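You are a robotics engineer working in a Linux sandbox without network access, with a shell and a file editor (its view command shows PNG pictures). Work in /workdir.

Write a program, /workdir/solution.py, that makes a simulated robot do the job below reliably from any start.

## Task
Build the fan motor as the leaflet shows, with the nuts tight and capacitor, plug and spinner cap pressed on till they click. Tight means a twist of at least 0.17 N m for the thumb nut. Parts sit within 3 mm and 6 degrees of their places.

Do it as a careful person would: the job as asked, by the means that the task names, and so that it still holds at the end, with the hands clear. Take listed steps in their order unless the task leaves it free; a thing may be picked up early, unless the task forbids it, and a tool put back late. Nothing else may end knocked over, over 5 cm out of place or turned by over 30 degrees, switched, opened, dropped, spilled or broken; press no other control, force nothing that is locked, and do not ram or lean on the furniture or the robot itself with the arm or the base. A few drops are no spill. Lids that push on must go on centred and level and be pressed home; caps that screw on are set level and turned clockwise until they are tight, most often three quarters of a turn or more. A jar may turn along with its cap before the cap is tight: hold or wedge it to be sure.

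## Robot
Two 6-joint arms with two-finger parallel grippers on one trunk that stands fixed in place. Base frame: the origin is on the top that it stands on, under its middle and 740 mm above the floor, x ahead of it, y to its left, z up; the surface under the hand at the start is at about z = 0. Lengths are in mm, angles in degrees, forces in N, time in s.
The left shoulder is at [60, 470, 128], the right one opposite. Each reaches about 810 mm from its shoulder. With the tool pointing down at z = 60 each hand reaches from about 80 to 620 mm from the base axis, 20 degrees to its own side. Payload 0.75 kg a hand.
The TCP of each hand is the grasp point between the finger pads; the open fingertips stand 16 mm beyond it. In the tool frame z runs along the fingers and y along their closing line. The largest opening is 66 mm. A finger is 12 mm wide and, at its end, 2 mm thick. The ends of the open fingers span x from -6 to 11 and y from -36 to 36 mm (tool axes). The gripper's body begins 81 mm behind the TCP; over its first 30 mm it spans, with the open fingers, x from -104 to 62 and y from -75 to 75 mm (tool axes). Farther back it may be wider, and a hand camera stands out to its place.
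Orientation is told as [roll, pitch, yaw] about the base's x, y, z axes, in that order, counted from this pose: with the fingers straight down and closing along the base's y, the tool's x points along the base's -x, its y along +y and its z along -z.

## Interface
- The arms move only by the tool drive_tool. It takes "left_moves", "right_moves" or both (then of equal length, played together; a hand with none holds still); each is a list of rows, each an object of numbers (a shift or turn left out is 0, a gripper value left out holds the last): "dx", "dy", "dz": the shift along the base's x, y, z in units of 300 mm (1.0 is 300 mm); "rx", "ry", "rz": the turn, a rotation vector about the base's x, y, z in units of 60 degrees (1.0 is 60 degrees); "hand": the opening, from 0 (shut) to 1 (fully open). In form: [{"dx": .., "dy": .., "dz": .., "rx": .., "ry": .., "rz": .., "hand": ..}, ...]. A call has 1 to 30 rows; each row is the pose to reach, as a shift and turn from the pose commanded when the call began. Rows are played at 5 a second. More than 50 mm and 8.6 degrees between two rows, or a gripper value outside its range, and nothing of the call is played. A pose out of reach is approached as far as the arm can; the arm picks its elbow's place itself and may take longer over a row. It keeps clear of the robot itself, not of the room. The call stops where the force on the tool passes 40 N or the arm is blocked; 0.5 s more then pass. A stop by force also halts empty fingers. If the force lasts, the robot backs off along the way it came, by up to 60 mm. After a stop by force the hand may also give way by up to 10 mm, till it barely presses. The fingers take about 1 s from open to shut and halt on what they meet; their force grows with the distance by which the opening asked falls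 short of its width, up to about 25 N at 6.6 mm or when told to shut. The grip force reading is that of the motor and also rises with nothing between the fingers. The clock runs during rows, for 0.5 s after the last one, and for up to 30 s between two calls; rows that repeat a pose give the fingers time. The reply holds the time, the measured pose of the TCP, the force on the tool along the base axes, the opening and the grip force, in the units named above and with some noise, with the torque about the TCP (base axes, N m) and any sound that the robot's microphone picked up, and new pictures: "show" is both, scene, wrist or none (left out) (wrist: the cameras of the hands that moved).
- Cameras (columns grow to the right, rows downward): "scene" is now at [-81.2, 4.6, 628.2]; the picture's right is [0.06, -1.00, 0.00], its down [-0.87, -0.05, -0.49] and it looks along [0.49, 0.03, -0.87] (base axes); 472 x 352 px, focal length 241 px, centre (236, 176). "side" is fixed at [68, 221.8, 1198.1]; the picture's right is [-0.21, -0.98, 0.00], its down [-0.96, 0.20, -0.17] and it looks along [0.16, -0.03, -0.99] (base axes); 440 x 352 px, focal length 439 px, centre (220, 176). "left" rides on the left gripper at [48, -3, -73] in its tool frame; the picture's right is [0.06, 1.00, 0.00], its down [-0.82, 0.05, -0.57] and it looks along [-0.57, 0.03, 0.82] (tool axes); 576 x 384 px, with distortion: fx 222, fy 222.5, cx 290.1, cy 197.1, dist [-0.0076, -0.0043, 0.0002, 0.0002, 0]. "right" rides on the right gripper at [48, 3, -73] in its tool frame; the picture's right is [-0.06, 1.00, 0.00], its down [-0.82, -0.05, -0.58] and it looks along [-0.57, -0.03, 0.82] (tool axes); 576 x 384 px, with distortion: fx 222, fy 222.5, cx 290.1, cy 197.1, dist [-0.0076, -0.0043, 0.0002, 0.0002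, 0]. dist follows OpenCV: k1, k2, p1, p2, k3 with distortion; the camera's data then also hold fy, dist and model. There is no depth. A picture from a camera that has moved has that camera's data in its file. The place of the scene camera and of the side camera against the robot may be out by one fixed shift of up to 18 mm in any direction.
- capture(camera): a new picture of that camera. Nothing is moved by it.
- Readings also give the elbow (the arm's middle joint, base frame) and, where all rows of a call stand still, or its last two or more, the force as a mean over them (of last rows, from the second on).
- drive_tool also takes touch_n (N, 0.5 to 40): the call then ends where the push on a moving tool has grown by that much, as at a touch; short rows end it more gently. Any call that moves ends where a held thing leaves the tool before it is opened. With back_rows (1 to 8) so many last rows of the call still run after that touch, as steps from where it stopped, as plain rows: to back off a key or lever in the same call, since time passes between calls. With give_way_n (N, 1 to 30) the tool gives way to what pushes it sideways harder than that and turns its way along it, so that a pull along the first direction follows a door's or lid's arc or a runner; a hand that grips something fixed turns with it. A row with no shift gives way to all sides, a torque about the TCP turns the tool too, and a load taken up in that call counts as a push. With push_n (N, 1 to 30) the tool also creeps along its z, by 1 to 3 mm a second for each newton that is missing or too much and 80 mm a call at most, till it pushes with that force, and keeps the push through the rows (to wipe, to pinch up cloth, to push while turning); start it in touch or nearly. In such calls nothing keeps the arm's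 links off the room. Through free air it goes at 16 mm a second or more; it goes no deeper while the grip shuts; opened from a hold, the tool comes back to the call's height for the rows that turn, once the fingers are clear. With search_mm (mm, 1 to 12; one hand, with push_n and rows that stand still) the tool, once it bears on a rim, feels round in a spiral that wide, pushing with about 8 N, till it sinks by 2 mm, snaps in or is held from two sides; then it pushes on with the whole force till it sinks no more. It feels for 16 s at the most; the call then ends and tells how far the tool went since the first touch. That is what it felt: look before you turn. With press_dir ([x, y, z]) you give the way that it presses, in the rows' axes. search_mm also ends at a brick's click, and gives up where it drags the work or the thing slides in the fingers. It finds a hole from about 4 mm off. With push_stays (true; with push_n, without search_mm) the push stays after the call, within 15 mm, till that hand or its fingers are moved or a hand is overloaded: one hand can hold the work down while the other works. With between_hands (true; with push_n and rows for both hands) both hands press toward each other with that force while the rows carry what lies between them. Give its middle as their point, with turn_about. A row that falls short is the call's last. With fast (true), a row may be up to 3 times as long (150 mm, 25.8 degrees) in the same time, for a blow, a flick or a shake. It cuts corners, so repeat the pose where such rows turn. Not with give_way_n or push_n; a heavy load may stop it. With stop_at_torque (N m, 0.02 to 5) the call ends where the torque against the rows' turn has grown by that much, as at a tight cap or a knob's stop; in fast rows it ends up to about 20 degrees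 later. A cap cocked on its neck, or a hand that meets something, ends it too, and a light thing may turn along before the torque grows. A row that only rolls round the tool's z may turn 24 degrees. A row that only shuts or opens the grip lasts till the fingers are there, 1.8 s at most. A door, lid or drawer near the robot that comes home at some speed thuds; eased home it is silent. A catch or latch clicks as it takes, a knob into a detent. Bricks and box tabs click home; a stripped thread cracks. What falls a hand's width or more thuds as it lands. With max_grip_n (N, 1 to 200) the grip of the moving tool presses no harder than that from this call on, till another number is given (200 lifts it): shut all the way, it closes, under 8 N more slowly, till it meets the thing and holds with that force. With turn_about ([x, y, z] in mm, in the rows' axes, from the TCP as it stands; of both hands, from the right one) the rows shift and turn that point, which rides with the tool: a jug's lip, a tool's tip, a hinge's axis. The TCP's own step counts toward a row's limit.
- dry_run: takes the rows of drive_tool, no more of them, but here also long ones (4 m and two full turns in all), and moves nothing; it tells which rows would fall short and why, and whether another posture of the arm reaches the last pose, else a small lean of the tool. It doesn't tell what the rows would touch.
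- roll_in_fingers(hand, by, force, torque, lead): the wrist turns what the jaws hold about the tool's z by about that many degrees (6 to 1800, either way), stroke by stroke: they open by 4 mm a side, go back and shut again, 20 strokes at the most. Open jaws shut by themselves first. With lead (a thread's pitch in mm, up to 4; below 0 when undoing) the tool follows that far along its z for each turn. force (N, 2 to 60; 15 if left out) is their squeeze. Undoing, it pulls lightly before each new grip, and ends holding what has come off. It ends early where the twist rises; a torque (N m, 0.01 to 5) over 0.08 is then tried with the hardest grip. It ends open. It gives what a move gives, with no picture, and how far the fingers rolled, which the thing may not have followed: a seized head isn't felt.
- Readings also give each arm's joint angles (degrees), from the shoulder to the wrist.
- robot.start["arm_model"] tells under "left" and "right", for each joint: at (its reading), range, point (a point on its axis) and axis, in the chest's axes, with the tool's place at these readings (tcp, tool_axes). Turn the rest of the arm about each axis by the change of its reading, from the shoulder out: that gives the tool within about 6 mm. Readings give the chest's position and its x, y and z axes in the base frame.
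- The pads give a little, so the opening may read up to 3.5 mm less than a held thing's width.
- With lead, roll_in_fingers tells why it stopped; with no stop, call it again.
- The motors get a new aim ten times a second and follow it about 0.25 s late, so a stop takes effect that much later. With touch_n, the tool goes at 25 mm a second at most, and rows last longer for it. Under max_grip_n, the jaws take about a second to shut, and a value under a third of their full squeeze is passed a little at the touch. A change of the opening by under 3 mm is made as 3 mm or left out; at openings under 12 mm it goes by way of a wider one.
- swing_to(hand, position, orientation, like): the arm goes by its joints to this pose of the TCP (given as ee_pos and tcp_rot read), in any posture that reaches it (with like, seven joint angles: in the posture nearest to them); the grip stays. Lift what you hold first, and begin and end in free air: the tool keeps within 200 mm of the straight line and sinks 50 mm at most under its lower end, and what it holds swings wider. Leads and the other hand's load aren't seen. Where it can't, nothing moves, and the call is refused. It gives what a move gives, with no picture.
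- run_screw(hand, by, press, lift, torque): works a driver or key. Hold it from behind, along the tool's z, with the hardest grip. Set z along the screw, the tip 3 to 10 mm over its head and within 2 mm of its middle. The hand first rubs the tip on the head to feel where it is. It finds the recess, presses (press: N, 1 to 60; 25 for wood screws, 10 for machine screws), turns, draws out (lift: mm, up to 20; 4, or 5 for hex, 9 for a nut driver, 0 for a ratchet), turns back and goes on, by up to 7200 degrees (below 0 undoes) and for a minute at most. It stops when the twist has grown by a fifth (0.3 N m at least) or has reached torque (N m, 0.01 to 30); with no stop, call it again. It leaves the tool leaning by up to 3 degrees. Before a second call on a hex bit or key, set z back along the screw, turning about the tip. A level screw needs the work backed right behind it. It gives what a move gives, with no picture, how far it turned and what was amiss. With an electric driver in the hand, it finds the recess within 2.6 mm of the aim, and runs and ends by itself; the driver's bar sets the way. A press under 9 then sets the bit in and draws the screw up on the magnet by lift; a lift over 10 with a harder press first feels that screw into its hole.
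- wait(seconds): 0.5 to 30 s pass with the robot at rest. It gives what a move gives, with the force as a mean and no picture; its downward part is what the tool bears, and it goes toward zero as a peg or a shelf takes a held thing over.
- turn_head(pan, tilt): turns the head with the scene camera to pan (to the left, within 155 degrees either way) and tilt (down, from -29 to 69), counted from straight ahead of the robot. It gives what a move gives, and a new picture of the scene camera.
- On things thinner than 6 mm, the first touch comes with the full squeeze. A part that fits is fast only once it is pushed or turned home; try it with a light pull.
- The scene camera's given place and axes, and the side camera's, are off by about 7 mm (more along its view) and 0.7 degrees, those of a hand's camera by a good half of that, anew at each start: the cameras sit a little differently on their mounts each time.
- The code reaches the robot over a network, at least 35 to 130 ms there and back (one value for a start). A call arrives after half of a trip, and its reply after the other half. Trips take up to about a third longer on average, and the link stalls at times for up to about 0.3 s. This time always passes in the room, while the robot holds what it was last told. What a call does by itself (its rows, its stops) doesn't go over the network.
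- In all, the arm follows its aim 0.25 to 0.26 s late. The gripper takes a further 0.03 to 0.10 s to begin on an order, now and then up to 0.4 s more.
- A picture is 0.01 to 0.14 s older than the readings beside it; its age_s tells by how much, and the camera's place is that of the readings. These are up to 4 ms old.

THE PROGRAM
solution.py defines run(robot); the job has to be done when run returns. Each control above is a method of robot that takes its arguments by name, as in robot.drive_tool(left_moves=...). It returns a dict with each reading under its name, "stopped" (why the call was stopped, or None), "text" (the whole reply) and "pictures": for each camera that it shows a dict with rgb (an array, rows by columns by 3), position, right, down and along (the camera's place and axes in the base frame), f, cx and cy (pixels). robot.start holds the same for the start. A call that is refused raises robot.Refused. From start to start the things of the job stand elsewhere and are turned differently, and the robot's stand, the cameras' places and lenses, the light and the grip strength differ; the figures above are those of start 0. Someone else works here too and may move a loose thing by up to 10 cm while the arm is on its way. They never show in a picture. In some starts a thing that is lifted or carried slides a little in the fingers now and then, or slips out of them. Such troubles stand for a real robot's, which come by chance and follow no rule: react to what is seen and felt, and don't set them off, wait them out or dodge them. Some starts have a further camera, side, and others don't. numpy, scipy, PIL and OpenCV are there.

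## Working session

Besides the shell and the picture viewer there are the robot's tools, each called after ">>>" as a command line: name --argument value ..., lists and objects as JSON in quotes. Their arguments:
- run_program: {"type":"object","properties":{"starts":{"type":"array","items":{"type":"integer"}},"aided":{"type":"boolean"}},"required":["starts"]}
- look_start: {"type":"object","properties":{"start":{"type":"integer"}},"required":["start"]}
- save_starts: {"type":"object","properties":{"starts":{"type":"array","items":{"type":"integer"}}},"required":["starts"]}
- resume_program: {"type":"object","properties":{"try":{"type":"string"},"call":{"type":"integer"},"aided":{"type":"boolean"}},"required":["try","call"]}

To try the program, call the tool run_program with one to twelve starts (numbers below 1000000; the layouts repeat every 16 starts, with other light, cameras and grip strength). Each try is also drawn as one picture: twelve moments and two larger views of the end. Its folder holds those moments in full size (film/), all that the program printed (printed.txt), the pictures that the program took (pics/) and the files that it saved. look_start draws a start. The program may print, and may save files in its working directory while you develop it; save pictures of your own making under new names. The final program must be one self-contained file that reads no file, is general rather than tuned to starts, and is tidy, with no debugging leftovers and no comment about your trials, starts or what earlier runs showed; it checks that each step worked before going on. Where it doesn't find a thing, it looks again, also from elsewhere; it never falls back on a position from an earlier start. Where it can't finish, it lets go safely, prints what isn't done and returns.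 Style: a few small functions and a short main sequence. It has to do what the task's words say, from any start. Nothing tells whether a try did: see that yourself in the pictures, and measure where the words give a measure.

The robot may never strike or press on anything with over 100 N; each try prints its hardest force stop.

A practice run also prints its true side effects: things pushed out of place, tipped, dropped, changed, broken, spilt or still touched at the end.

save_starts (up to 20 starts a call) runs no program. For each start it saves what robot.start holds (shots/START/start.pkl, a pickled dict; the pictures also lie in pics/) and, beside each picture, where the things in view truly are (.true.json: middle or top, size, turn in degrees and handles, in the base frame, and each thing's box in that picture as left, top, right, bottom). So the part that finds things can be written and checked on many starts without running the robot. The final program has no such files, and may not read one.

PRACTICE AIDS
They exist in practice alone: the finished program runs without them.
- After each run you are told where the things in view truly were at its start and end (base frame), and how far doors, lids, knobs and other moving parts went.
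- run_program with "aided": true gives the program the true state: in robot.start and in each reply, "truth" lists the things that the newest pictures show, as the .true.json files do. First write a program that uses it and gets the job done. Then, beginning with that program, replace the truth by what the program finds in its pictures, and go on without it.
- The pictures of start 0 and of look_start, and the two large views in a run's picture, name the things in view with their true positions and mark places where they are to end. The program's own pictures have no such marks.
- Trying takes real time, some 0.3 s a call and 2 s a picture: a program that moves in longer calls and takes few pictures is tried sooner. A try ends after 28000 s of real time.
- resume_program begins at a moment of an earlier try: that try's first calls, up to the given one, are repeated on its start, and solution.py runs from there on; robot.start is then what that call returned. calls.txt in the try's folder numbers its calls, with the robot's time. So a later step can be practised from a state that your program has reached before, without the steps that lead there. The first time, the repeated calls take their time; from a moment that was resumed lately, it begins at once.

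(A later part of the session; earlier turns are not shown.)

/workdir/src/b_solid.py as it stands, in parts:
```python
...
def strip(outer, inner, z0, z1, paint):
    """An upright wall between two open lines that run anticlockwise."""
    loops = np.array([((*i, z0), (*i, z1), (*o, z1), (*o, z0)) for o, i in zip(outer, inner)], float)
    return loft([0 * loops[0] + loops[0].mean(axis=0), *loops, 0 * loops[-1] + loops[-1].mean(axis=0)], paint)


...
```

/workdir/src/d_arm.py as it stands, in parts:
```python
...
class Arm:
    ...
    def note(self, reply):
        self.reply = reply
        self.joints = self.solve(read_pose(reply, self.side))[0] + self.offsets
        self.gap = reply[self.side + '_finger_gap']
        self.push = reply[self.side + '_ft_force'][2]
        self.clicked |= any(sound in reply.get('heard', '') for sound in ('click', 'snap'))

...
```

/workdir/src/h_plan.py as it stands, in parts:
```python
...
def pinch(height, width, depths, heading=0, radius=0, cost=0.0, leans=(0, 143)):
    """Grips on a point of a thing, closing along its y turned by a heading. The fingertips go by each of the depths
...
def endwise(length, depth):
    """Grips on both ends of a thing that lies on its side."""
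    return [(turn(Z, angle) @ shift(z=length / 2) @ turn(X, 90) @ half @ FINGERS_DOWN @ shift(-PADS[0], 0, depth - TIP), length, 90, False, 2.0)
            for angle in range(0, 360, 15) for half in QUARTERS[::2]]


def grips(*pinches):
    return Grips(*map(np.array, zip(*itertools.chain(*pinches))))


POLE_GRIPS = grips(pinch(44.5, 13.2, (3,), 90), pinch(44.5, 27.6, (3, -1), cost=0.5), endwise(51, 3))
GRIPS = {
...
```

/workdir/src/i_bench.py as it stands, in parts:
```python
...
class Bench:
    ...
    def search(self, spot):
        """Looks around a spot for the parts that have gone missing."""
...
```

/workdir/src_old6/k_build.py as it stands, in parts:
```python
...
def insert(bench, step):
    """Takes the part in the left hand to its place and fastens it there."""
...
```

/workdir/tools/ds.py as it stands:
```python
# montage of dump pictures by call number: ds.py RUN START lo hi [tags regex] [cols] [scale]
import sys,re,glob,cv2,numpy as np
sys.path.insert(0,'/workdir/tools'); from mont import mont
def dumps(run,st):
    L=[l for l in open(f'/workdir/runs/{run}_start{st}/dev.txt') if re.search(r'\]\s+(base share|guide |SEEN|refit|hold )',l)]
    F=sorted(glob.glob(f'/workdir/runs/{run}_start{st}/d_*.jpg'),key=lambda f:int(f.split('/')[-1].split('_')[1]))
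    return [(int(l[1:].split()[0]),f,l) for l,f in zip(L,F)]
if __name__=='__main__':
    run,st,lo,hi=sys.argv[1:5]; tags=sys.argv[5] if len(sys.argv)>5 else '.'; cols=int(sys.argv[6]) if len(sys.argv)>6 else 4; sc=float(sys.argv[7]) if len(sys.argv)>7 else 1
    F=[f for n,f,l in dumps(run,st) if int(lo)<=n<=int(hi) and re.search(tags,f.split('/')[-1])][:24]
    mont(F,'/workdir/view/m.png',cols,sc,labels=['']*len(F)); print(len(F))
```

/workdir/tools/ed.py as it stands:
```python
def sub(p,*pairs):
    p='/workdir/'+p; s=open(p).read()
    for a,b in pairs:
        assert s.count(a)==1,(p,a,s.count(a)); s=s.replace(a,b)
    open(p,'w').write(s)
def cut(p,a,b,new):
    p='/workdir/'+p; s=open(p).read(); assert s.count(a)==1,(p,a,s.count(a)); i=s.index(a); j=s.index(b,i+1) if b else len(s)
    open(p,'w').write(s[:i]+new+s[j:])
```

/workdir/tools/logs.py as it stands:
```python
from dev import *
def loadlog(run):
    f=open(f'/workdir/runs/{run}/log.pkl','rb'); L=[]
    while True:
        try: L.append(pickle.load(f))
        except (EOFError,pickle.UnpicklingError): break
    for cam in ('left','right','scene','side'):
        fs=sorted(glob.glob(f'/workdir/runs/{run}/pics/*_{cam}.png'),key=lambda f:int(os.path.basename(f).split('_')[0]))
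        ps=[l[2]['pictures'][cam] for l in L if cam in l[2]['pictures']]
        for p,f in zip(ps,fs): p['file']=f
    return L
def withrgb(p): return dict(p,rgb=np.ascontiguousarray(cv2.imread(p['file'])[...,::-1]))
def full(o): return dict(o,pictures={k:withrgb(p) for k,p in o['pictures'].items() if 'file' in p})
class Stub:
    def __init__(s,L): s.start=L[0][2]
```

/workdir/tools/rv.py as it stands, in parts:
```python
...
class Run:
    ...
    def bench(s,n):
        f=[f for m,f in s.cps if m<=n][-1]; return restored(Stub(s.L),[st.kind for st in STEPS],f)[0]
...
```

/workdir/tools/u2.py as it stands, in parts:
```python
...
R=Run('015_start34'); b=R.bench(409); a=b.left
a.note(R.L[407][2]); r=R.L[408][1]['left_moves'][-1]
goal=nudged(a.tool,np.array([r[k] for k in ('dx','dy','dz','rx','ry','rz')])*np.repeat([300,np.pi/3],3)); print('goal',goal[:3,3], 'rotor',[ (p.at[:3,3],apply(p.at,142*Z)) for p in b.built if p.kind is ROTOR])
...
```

View /workdir/view/m.png

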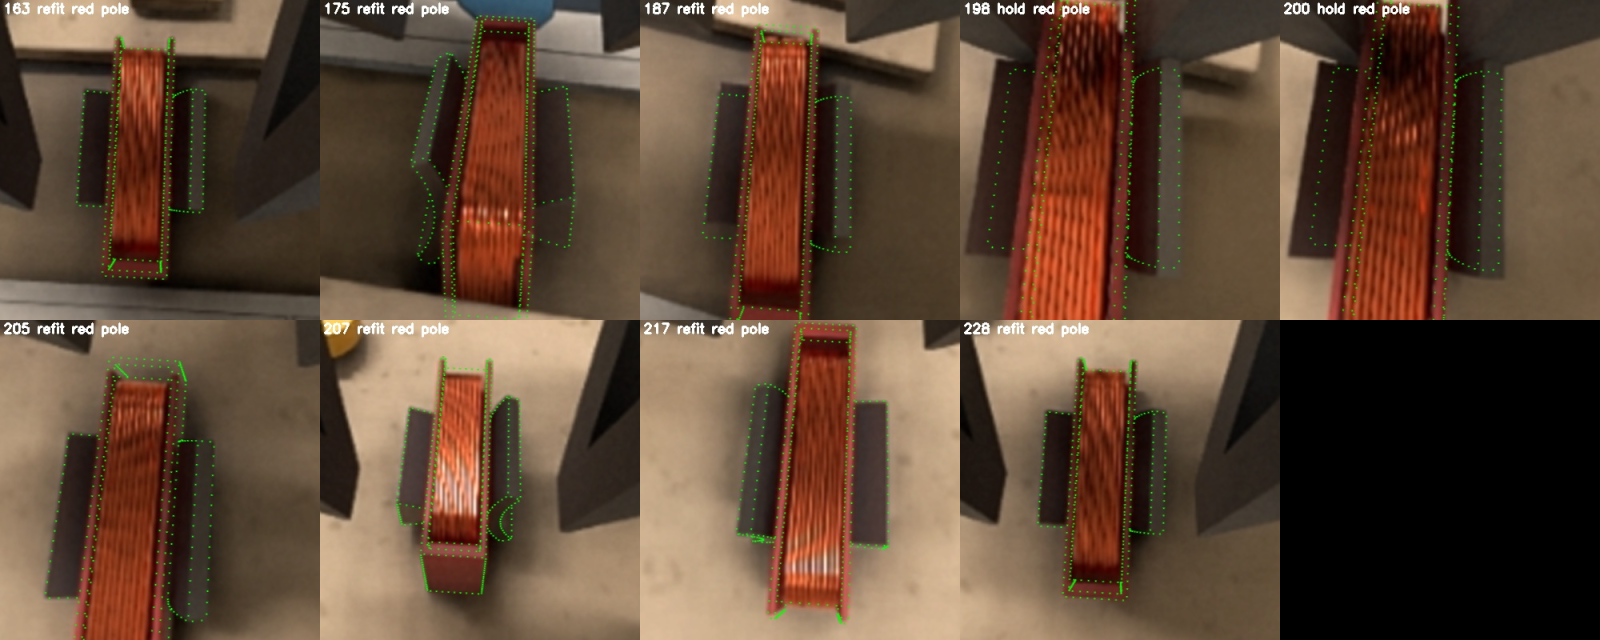

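```bash
cd /workdir; cat > /tmp/e.py <<'EOF'
import sys; sys.path.insert(0,'/workdir/tools')
from ed import *
sub('src/h_plan.py',("POLE_GRIPS = grips(pinch(44.5, 13.2, (3,), 90), pinch(44.5, 27.6, (3, -1), cost=0.5), endwise(51, 3))",
"""POLE_GRIPS = grips(*[pinch(height, 13.2, (depth,), 90, leans=leans) for height, depth, leans in
                     ((44.5, 3, (0, 25)), (46, 3, (30, 60)), (46, -4, (65, 90)), (5, -4, (90, 115)), (5, 2, (120, 143)))],
                   pinch(44.5, 27.6, (3, -1), cost=0.5), endwise(51, 3))"""))
EOF
python3 /tmp/e.py; sed -n '/STEP 6 /,$p' runs/018_start47/dev.txt | grep -vE "trim off|base share|over rim|fitting|spot" | cut -c1-190; echo; grep -hE "STOP" runs/018_start{49,50,52,53,58,57,45}/dev.txt | grep -v "torque against\|touch" | cut -c1-150 | head -50
```

```text
[331 970s] STEP 6 rotor cpu 175
[331 970s]  plans [ inf 4.85 5.13]
[331 970s]  plan rotor [479.65 -35.96  70.25] move left cost 4.8 lean 30 width 8 tool tilt 30
[333 981s]    refit rotor q 0.59 [-0.07 -0.03] [-0.53  0.59  0.19  0.09  0.12 -2.69]
[337 986s]    at grip [-0.36 -0.25  0.99  0.62 -0.06 -0.04] push 1.4
[338 988s]    gripped gap 7.3 (width 8.0) force 30.6
[339 990s]    hold rotor gap 7.3 len 631 [0.47] [ 1.33 -1.14 -0.71  0.99  0.63  0.15] TRUE [ 1.8 -3.9 -0.7] tilt 1
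[339 990s]   put rotor cost 1.6099593418529665 at [332.  48.  12.] axis [ 0. -0.  1.]
[340 994s]    STOP stopped in row 8 (left hand): the arm was blocked; the commanded pose is now the measured one
[341 996s] MISHAP the hand met something on its way None
[341 996s]   put rotor cost 1.5834035326910805 at [332.  48.  12.] axis [ 0. -0.  1.]
[342 1000s]    STOP stopped in row 8 (left hand): the arm was blocked; the commanded pose is now the measured one
[343 1001s] MISHAP the hand met something on its way None
[343 1001s]   put rotor cost 1.5712494748863548 at [332.  48.  12.] axis [ 0. -0.  1.]
[344 1004s]    STOP stopped in row 5 (left hand): the arm was blocked; the commanded pose is now the measured one
[345 1006s] MISHAP the hand met something on its way None
[345 1006s]   put rotor cost 1.5388231920660498 at [332.  48.  12.] axis [ 0. -0.  1.]
[347 1010s]    STOP stopped in row 4 (left hand): the arm was blocked; the commanded pose is now the measured one
[348 1012s] MISHAP the hand met something on its way None
[348 1012s]   put rotor cost 1.467673124812272 at [332.  48.  12.] axis [ 0. -0.  1.]
[350 1024s]    hold rotor gap 7.5 len 898 [0.27] [-21.55   0.64   9.85  -0.21 -10.09   0.13] TRUE [ 1.1 -0.9  7.4] tilt 11
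[353 1029s]    down [ 3.37 -5.95 10.14 -1.31 -0.69  0.1 ] push 2.4
[355 1033s]    refit rotor q 0.01 [0.1  0.11] [-2.9  20.28 -0.03  0.38 -0.03 -1.12]
[355 1033s] MISHAP the rotor is no longer where it was [334.52  43.67  83.  ]
[358 1048s]  plans [  inf 14.26  7.02]
[358 1048s]  plan rotor [349.65 -72.66  33.06] move right cost 7.0 lean 45 width 42 tool tilt 45
[363 1074s]    refit rotor q 0.28 [0.09 0.12] [ 4.46  0.37 -0.2  -0.17  0.01 -0.53]
[363 1074s] MISHAP the rotor is no longer where it was [349.65 -72.66  33.06]
[363 1074s] UNFINISHED the rotor is no longer where it was
[366 1088s] END [3, 6]

[454 1205s]    STOP stopped in row 4 (left hand): the torque grew by the amount asked; the commanded pose is now the measured one
[460 1221s]    STOP stopped in row 30 (left hand): the torque grew by the amount asked; the commanded pose is now the measured one
[532 1397s]    STOP stopped in row 15 (left hand): the torque grew by the amount asked; the commanded pose is now the measured one
[539 1411s]    STOP stopped in row 11 (left hand): the torque grew by the amount asked; the commanded pose is now the measured one
[622 1598s]    STOP stopped in row 15 (left hand): the held thing left the tool; the commanded pose is now the measured one
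[625 1604s]    STOP stopped in row 7 (left hand): the force on the tool passed its limit at 40 N (the readings are from after the stop); the commanded
[626 1606s]    STOP stopped in row 7 (left hand): the force on the tool passed its limit at 40 N (the readings are from after the stop); the commanded
[627 1609s]    STOP stopped in row 7 (left hand): the force on the tool passed its limit at 40 N (the readings are from after the stop); the commanded
[635 1629s]    STOP stopped in row 14 (left hand): the held thing left the tool; the commanded pose is now the measured one
[637 1632s]    STOP stopped in row 7 (left hand): the arm was blocked (hand on something outside); the commanded pose is now the measured one
[648 1651s]    STOP stopped in row 4 (left hand): the torque grew by the amount asked; the commanded pose is now the measured one
[659 1667s]    STOP stopped in row 4 (left hand): the torque grew by the amount asked; the commanded pose is now the measured one
[673 1693s]    STOP stopped in row 7 (left hand): the held thing left the tool; the commanded pose is now the measured one
[686 1718s]    STOP stopped in row 6 (left hand): the held thing left the tool; the commanded pose is now the measured one
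[693 1732s]    STOP stopped in row 25 (left hand): the torque grew by the amount asked; the commanded pose is now the measured one
[778 1925s]    STOP stopped in row 15 (left hand): the torque grew by the amount asked; the commanded pose is now the measured one
[791 1951s]    STOP stopped in row 6 (left hand): the held thing left the tool; the commanded pose is now the measured one
[798 1960s]    STOP stopped in row 6 (left hand): the torque grew by the amount asked; the commanded pose is now the measured one
[822 2020s]    STOP stopped in row 14 (left hand): the held thing left the tool; the commanded pose is now the measured one
[869 2227s]    STOP stopped in row 12 (right hand): the force on the tool passed its limit at 52 N (the readings are from after the stop); the command
[979 2706s]    STOP stopped in row 10 (right hand): the force on the tool passed its limit at 61 N (the readings are from after the stop); the command
[250 702s]    STOP stopped in row 6 (right hand): the held thing left the tool; the commanded pose is now the measured one
[389 995s]    STOP stopped in row 6 (left hand): the held thing left the tool; the commanded pose is now the measured one
[430 1085s]    STOP stopped in row 6 (left hand): the held thing left the tool; the commanded pose is now the measured one
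[526 1279s]    STOP stopped in row 15 (left hand): the torque grew by the amount asked; the commanded pose is now the measured one
[540 1303s]    STOP stopped in row 4 (left hand): the torque grew by the amount asked; the commanded pose is now the measured one
[554 1329s]    STOP stopped in row 16 (left hand): the held thing left the tool; the commanded pose is now the measured one
[556 1332s]    STOP stopped in row 9 (left hand): the force on the tool passed its limit at 49 N (the readings are from after the stop); the commanded
[558 1335s]    STOP stopped in row 4 (left hand): the force on the tool passed its limit at 48 N (the readings are from after the stop); the commanded
[560 1338s]    STOP stopped in row 1 (left hand): the force on the tool passed its limit at 48 N (the readings are from after the stop); the commanded
[572 1359s]    STOP stopped in row 5 (left hand): the held thing left the tool; the commanded pose is now the measured one
[577 1366s]    STOP stopped in row 4 (left hand): the arm was blocked (hand on something outside); the commanded pose is now the measured one
[1085 2128s]    STOP stopped in row 14 (left hand): the torque grew by the amount asked; the commanded pose is now the measured one
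[1092 2138s]    STOP stopped in row 7 (left hand): the torque grew by the amount asked; the commanded pose is now the measured one
[1188 2338s]    STOP stopped in row 4 (left hand): the torque grew by the amount asked; the commanded pose is now the measured one
[1201 2361s]    STOP stopped in row 4 (left hand): the torque grew by the amount asked; the commanded pose is now the measured one
[1208 2370s]    STOP stopped in row 4 (left hand): the torque grew by the amount asked; the commanded pose is now the measured one
[1308 2574s]    STOP stopped in row 7 (left hand): the held thing left the tool; the commanded pose is now the measured one
[1320 2594s]    STOP stopped in row 3 (left hand): the torque grew by the amount asked; the commanded pose is now the measured one
[1334 2618s]    STOP stopped in row 4 (left hand): the torque grew by the amount asked; the commanded pose is now the measured one
[1345 2632s]    STOP stopped in row 4 (left hand): the torque grew by the amount asked; the commanded pose is now the measured one
[1358 2656s]    STOP stopped in row 4 (left hand): the torque grew by the amount asked; the commanded pose is now the measured one
[1371 2680s]    STOP stopped in row 7 (left hand): the torque grew by the amount asked; the commanded pose is now the measured one
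[1385 2703s]    STOP stopped in row 4 (left hand): the torque grew by the amount asked; the commanded pose is now the measured one
[1397 2725s]    STOP stopped in row 4 (left hand): the torque grew by the amount asked; the commanded pose is now the measured one
[1411 2749s]    STOP stopped in row 6 (left hand): the held thing left the tool; the commanded pose is now the measured one
[1426 2778s]    STOP stopped in row 11 (left hand): the held thing left the tool; the commanded pose is now the measured one
[1440 2801s]    STOP stopped in row 4 (left hand): the torque grew by the amount asked; the commanded pose is now the measured one
[1454 2826s]    STOP stopped in row 4 (left hand): the torque grew by the amount asked; the commanded pose is now the measured one
[1461 2837s]    STOP stopped in row 15 (left hand): the torque grew by the amount asked; the commanded pose is now the measured one
```

```bash
cd /workdir/tools; cat > calls.py <<'EOF'
# calls.py RUN START lo hi : readings per call
from rv import *
run,st,lo,hi=sys.argv[1:5]; R=Run(f'{run}_start{st}')
for n in range(int(lo),int(hi)+1):
    name,kw,o=R.L[n]; side='right' if 'right_moves' in kw else 'left'
    if side+'_ee_pos' not in o: print(n,name); continue
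    rows=kw.get(side+'_moves',[]); l=rows[-1] if rows else {}
    print(n,side[0],len(rows),np.array([l.get(k,0) for k in('dx','dy','dz')]).__mul__(300).round(),np.array([l.get(k,0) for k in('rx','ry','rz')]).__mul__(60).round(),'h%.0f'%(66*l['hand']) if 'hand' in l else '',*[f'{k[:5]}={v}' for k,v in kw.items() if 'moves' not in k and k!='show'],'->',o[side+'_ee_pos'],np.round(o[side+'_tcp_rot']),'F',np.round(o[side+'_ft_force']),'T',o[side+'_wrist_torque'][2],'gap',o[side+'_finger_gap'],(o.get('stopped') or '').split(': ')[-1][:38],o.get('heard') or '', o[side+'_joint angles'] if len(sys.argv)>5 else '')
EOF
python3 calls.py 018 47 338 353 j; ls ../runs/018_start47/film | head -20
```

```text
338 l 2 [0 0 0] [0 0 0] h0 -> [480.2, -42.6, 138.0] [ -1. -32. -58.] F [ 0. -0.  3.] T -0.01 gap 7.3   [48.9, 47.0, 0.0, 39.4, 6.5, 62.5, -10.4]
339 l 6 [ 0.  1. 43.] [-1. -0. -0.]  -> [479.9, -41.5, 171.2] [ -1. -31. -58.] F [-7.  8. -7.] T 0.01 gap 7.3   [48.9, 49.1, 0.0, 28.9, 5.9, 71.2, -9.3]
340 l 20 [-150.   83.    7.] [-2. -2. -3.]  -> [467.0, -38.4, 138.5] [ -1. -28. -58.] F [-5.  8. -6.] T 0.03 gap 7.3 the arm was blocked; the commanded pos  [49.8, 46.6, 0.0, 38.9, 5.4, 66.8, -9.0]
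341 l 3 [ 1. -1. 47.] [-1. -1.  0.]  -> [469.6, -40.0, 182.7] [ -1. -30. -58.] F [-7.  6. -7.] T 0.0 gap 7.3   [49.7, 49.0, 0.0, 26.4, 5.1, 75.1, -8.2]
342 l 20 [-138.   80.    2.] [-4. -3. -3.]  -> [459.6, -42.4, 134.4] [ -2. -26. -58.] F [-1.  2.  0.] T -0.02 gap 7.4 the arm was blocked; the commanded pos  [50.7, 48.5, 0.0, 35.4, 4.8, 70.2, -7.8]
343 l 3 [ 1. -1. 47.] [-1. -1. -0.]  -> [460.7, -43.0, 169.4] [ -1. -27. -58.] F [-5.  6. -6.] T -0.02 gap 7.3   [50.7, 51.3, 0.0, 23.7, 4.4, 78.3, -7.3]
344 l 22 [-138.  123.  183.] [-4. -3. -2.]  -> [455.4, -34.7, 135.9] [ -2. -22. -57.] F [-5.  6. -5.] T 0.01 gap 7.3 the arm was blocked; the commanded pos  [50.6, 51.8, 0.0, 27.7, 4.3, 78.8, -7.0]
345 l 3 [-2.  2. 44.] [-1. -1. -0.]  -> [451.6, -31.3, 170.9] [ -2. -23. -57.] F [-3.  4. -4.] T -0.02 gap 7.3   [50.7, 53.6, 0.0, 17.5, 4.3, 86.7, -6.4]
346 l 22 [-125.  110.  187.] [-6. -5. -2.]  -> [451.1, -32.1, 170.2] [ -2. -22. -58.] F [ 2. -2. -5.] T 0.02 gap 7.3   [50.7, 55.9, 0.0, 13.0, 4.4, 89.1, -6.6]
347 l 18 [   4.  -41. -193.] [-2. -1. -1.]  -> [441.5, -22.6, 130.0] [ -2. -20. -58.] F [-5.  6. -1.] T -0.01 gap 7.6 the arm was blocked; the commanded pos  [50.8, 45.6, 0.0, 40.3, 4.6, 74.2, -8.0]
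348 l 3 [ 1. -1. 45.] [-1. -1. -0.]  -> [442.8, -23.1, 167.2] [ -2. -21. -58.] F [-6.  8. -7.] T -0.02 gap 7.5   [50.9, 47.1, 0.0, 30.4, 4.2, 81.7, -7.0]
349 l 22 [-93.  89. 199.] [-5. -4. -1.]  -> [357.9, 55.2, 360.0] [ -1. -26. -59.] F [ 6. -7.  3.] T 0.0 gap 7.5   [52.8, 22.0, 0.0, 36.7, 4.0, 95.6, -5.5]
350 l 22 [ -18.  -27. -203.] [-4. -3. -1.]  -> [333.0, 39.9, 171.2] [ -0. -32. -61.] F [-0.  2. -3.] T -0.04 gap 7.5   [56.5, 10.2, 0.0, 93.9, 4.0, 43.6, -6.6]
351 l 3 [  1.  -2. -10.] [8. 5. 0.]  -> [332.8, 37.9, 161.6] [ -1. -24. -61.] F [-2.  4. -3.] T 0.01 gap 7.5   [56.8, 15.4, 0.0, 85.5, 2.8, 55.7, -5.1]
352 l 1 [1. 2. 1.] [-0. -0.  0.]  -> [333.1, 37.9, 161.7] [ -1. -23. -61.] F [ 0. -0. -1.] T 0.05 gap 7.5   [56.7, 15.5, 0.0, 85.2, 3.0, 56.1, -5.3]
353 l 10 [ -1.   2. -24.] [ 1.  1. -0.]  touch=6 -> [333.3, 36.8, 159.8] [ -1. -24. -60.] F [0. 0. 2.] T 0.02 gap 7.5 the force on the tool changed by as mu  [56.7, 15.5, 0.0, 85.8, 3.2, 55.1, -5.2]
00_0s.png
01_31s.png
02_73s.png
03_101s.png
04_173s.png
05_223s.png
06_352s.png
07_441s.png
08_618s.png
09_769s.png
10_1005s.png
11_1088s.png
```

View /workdir/runs/018_start47/film.png

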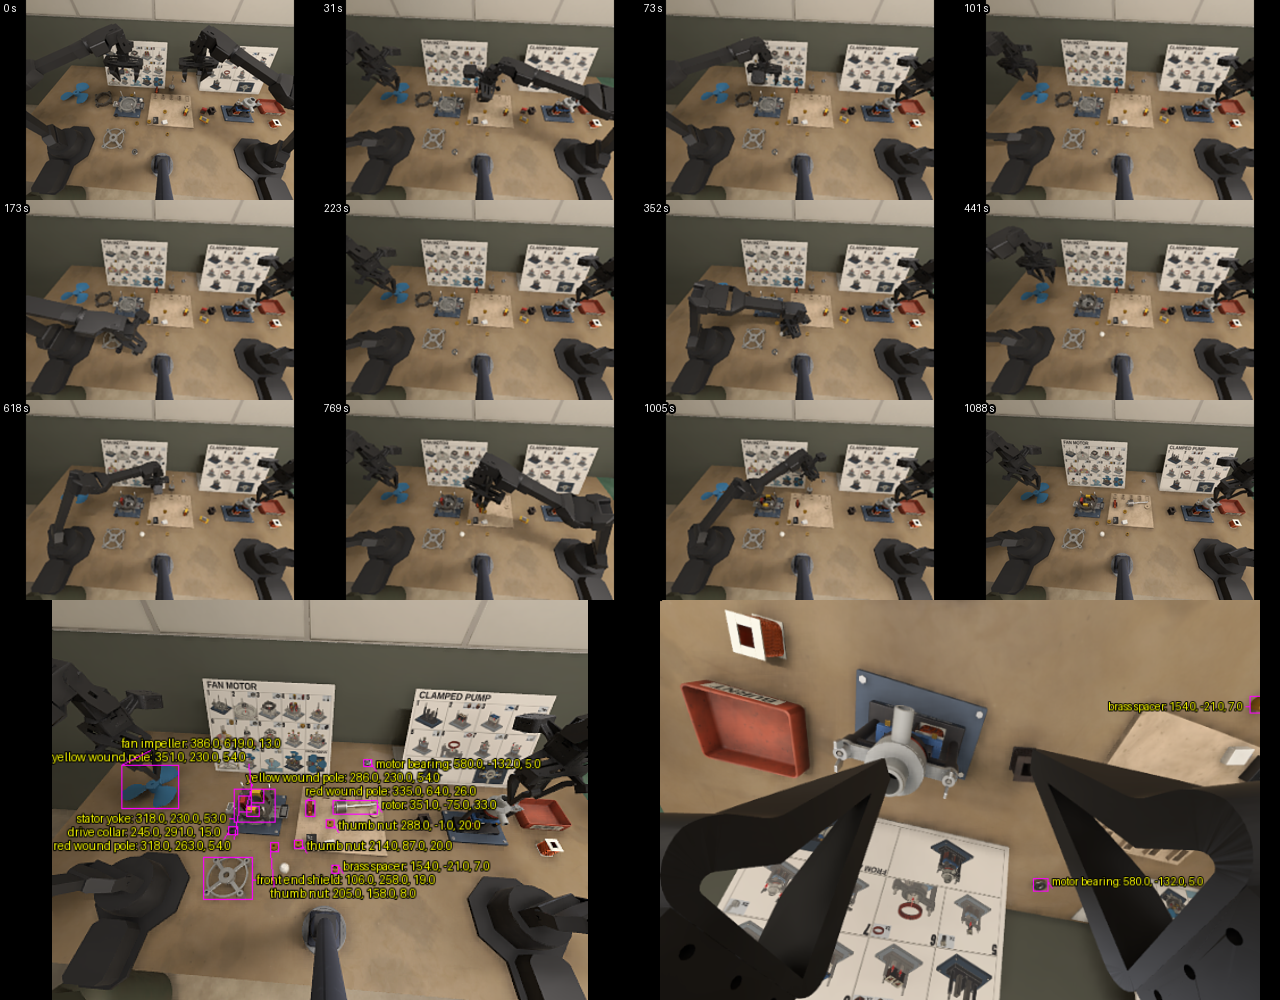

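```bash
cd /workdir/tools; cat > /tmp/a.py <<'EOF'
from rv import *
R=Run('018_start47')
for n in (339,340,342,344,346,347):
    name,kw,o=R.L[n]; print(n,[tuple(np.round([300*r.get(k,0) for k in ('dx','dy','dz')]+[60*r.get('ry',0)]).astype(int).tolist()) for r in kw['left_moves']][:12]); print('   ',o['text'][:420].replace('\n',' '))
b=R.bench(340); a=b.left; a.note(R.L[339][2]); print(a.joints,a.offsets)
EOF
PYTHONPATH=$PYTHONPATH:. python3 /tmp/a.py
```

```text
339 [(1, 0, 12, -1), (1, 0, 19, -1), (1, 0, 26, 0), (1, 0, 34, 0), (0, 1, 43, 0), (0, 1, 43, 0)]
    time_s: 989.5 left_ee_pos: [479.9, -41.5, 171.2] left_tcp_rot: [-1.2, -31.4, -57.5] left_ft_force: [-7.0, 7.6, -6.7] left_wrist_torque: [-0.08, -0.06, 0.01] left_finger_gap: 7.3 left_finger_force: 31.4 left_joint angles: [48.9, 49.1, 0.0, 28.9, 5.9, 71.2, -9.3] left_elbow: [234.9, 270.3, 279.0] right_ee_pos: [243.3, -393.5, 253.5] right_tcp_rot: [4.0, 0.9, 16.6] right_ft_force: [-0.2, -0.9, 0.0] right_wrist_torque: [
340 [(-1, 1, 13, -1), (-1, 1, 13, -1), (-1, 1, 13, -1), (-3, 1, 23, -1), (-11, 2, 29, -2), (-20, 4, 31, -2), (-29, 6, 33, -2), (-38, 9, 33, -2), (-48, 13, 33, -2), (-58, 18, 33, -2), (-69, 23, 32, -2), (-80, 30, 30, -2)]
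    time_s: 994.3 left_ee_pos: [467.0, -38.4, 138.5] left_tcp_rot: [-1.3, -28.3, -57.6] left_ft_force: [-5.4, 8.0, -6.4] left_wrist_torque: [-0.01, -0.1, 0.03] left_finger_gap: 7.3 left_finger_force: 31.0 left_joint angles: [49.8, 46.6, 0.0, 38.9, 5.4, 66.8, -9.0] left_elbow: [227.0, 271.8, 291.0] right_ee_pos: [243.3, -393.5, 253.5] right_tcp_rot: [4.0, 0.9, 16.6] right_ft_force: [-1.1, 0.8, 0.3] right_wrist_torque: [0.
342 [(0, 1, 19, -1), (0, 1, 19, -1), (0, 1, 19, -1), (-2, 1, 29, -2), (-9, 2, 34, -2), (-17, 3, 36, -2), (-25, 5, 36, -2), (-33, 8, 36, -2), (-42, 11, 35, -2), (-52, 16, 34, -2), (-61, 21, 32, -2), (-71, 27, 30, -3)]
    time_s: 999.6 left_ee_pos: [459.6, -42.4, 134.4] left_tcp_rot: [-1.5, -26.3, -57.5] left_ft_force: [-1.3, 2.5, 0.3] left_wrist_torque: [0.19, 0.15, -0.02] left_finger_gap: 7.4 left_finger_force: 31.5 left_joint angles: [50.7, 48.5, 0.0, 35.4, 4.8, 70.2, -7.8] left_elbow: [227.0, 266.0, 282.1] right_ee_pos: [243.4, -393.5, 253.4] right_tcp_rot: [4.0, 0.9, 16.6] right_ft_force: [-0.1, -1.0, 0.8] right_wrist_torque: [0.
344 [(-2, 1, 25, -2), (-9, 10, 44, -2), (-9, 11, 39, -1), (-17, 20, 58, -1), (-24, 29, 73, -1), (-30, 37, 88, -1), (-29, 36, 85, -1), (-37, 46, 103, -1), (-36, 44, 105, -2), (-43, 53, 125, -2), (-50, 62, 141, -2), (-57, 70, 156, -2)]
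    time_s: 1004.5 left_ee_pos: [455.4, -34.7, 135.9] left_tcp_rot: [-1.7, -22.0, -57.2] left_ft_force: [-5.1, 6.3, -4.6] left_wrist_torque: [-0.1, -0.02, 0.01] left_finger_gap: 7.3 left_finger_force: 30.5 left_joint angles: [50.6, 51.8, 0.0, 27.7, 4.3, 78.8, -7.0] left_elbow: [232.9, 259.0, 267.0] right_ee_pos: [243.4, -393.4, 253.4] right_tcp_rot: [4.0, 0.9, 16.6] right_ft_force: [-1.1, -0.2, 0.1] right_wrist_torque: [
346 [(-2, 2, 27, -2), (-9, 11, 46, -2), (-10, 11, 42, -1), (-17, 21, 60, -1), (-24, 29, 75, -1), (-31, 37, 90, -1), (-30, 36, 87, -1), (-38, 46, 105, -1), (-36, 44, 107, -2), (-44, 54, 127, -2), (-51, 62, 142, -2), (-57, 71, 156, -2)]
    time_s: 1009.2 left_ee_pos: [451.1, -32.1, 170.2] left_tcp_rot: [-1.8, -22.4, -57.6] left_ft_force: [1.6, -2.2, -4.9] left_wrist_torque: [0.1, 0.01, 0.02] left_finger_gap: 7.3 left_finger_force: 31.1 left_joint angles: [50.7, 55.9, 0.0, 13.0, 4.4, 89.1, -6.6] left_elbow: [239.0, 252.0, 247.1] left hand out of reach, approached as far as the arm can: row 1 (row 1: the arm is stretched; short by 10.0 mm and 1.0 degrees
347 [(-10, 7, -1, 0), (-20, 15, -3, -1), (-30, 23, -7, -1), (-39, 32, -11, -2), (-49, 42, -17, -2), (-46, 36, -28, -1), (-40, 28, -47, -1), (-35, 20, -63, -1), (-30, 12, -80, -1), (-25, 5, -96, -1), (-20, -3, -112, -1), (-15, -10, -128, -1)]
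    time_s: 1010.5 left_ee_pos: [441.5, -22.6, 130.0] left_tcp_rot: [-1.9, -20.4, -58.0] left_ft_force: [-4.8, 6.2, -1.1] left_wrist_torque: [-0.13, -0.09, -0.01] left_finger_gap: 7.6 left_finger_force: 31.1 left_joint angles: [50.8, 45.6, 0.0, 40.3, 4.6, 74.2, -8.0] left_elbow: [222.2, 272.2, 295.8] right_ee_pos: [243.5, -393.4, 253.4] right_tcp_rot: [4.0, 0.9, 16.6] right_ft_force: [-0.5, -0.8, -0.2] right_wrist_torque
[48.98 48.86 29.24  4.21 72.65 -7.48] [ 0.07 -0.26  0.34 -1.76  1.54  1.81]
```

```bash
cd /workdir/tools; cat > lost.py <<'EOF'
from ds import *
import os
run=sys.argv[1]; thr=float(sys.argv[2]); F=[];Lb=[]
for d in sorted(glob.glob(f'/workdir/runs/{run}_start*')):
    st=d.split('start')[-1]
    for n,f,l in dumps(run,st):
        m=re.search(r'refit (.*) q (\S+)',l)
        if m and float(m[2])<thr: F.append(f); Lb.append(f'            {st} q{m[2]}'); print(st,l.strip()[:120])
ims=[]
for f,l in zip(F,Lb):
    im=cv2.imread(f); cv2.putText(im,l.strip(),(4,390),0,.8,(0,255,255),2); ims.append(cv2.resize(im,None,fx=.75,fy=.75,interpolation=cv2.INTER_AREA))
ims=ims[:30]; ims+=[0*ims[0]]*(-len(ims)%6); cv2.imwrite('/workdir/view/m.png',np.vstack([np.hstack(ims[i:i+6]) for i in range(0,len(ims),6)]))
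EOF
python3 lost.py 018 0.52
```

```text
45 [1157 2434s]    refit thumb nut q -0.32 [-0.32 -0.33] [-2.91 -0.09  0.11 -0.01 -0.02 -0.38]
45 [1212 2663s]    refit thumb nut q 0.42 [0.32 0.3 ] [-0.32 -0.44  0.12 -0.16 -0.03  0.4 ]
47 [355 1033s]    refit rotor q 0.01 [0.1  0.11] [-2.9  20.28 -0.03  0.38 -0.03 -1.12]
47 [363 1074s]    refit rotor q 0.28 [0.09 0.12] [ 4.46  0.37 -0.2  -0.17  0.01 -0.53]
48 [219 642s]    refit yellow pole q -0.36 [-0.37 -0.39 -0.37] [ 2.44 -1.6  -0.12 -0.    0.03 -3.  ]
48 [759 1773s]    refit plug q 0.37 [0.26 0.29] [-0.35 -0.42 -0.12 -0.06 -0.02  0.44]
48 [794 1872s]    refit capacitor q 0.48 [0.22 0.26] [ 0.15  0.45  0.57 -0.28  0.04  1.05]
50 [1494 2921s]    refit plug q 0.42 [0.3  0.28] [-0.78 -1.28  1.2  -0.1  -0.03 -0.11]
53 [1268 2801s]    refit thumb nut q -0.27 [-0.39 -0.15] [  7.58 -12.23   0.01   0.08   0.02  -0.83]
53 [1279 2854s]    refit thumb nut q -0.26 [-0.3  -0.29] [ 1.13  1.09 -0.02 -0.01  0.01  2.03]
57 [1187 2518s]    refit capacitor q 0.49 [0.29 0.38] [ 0.74 -0.33  2.04  0.12  0.26  0.01]
57 [1334 2867s]    refit capacitor q 0.44 [0.4  0.42] [ 0.84 -0.75  2.14 -0.26 -0.15  5.39]
57 [1495 3115s]    refit capacitor q 0.46 [0.47 0.45] [ 1.12  2.06  0.03  0.32 -0.02  0.03]
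58 [464 1136s]    refit end shield q -0.01 [ 0.09 -0.01] [-6.79 21.03  0.15 -0.39  0.37  5.04]
58 [1533 3160s]    refit capacitor q 0.47 [0.48 0.54] [-0.24  0.12  1.67  0.53 -0.27 -0.07]
58 [1543 3211s]    refit capacitor q 0.50 [0.44 0.51] [-1.11 -1.97  0.44  0.31 -0.25  1.52]
58 [1702 3445s]    refit capacitor q 0.47 [0.45 0.53] [ 0.36 -0.89 -0.09  0.31 -0.06 -0.3 ]
59 [301 899s]    refit rotor q 0.34 [0.1  0.22] [ -1.09 -17.66   0.03  -0.92   1.26  -2.98]
59 [1136 2602s]    refit spinner cap q 0.26 [0.15 0.13] [-0.18 -1.16  0.43 -0.11  0.05  0.13]
```

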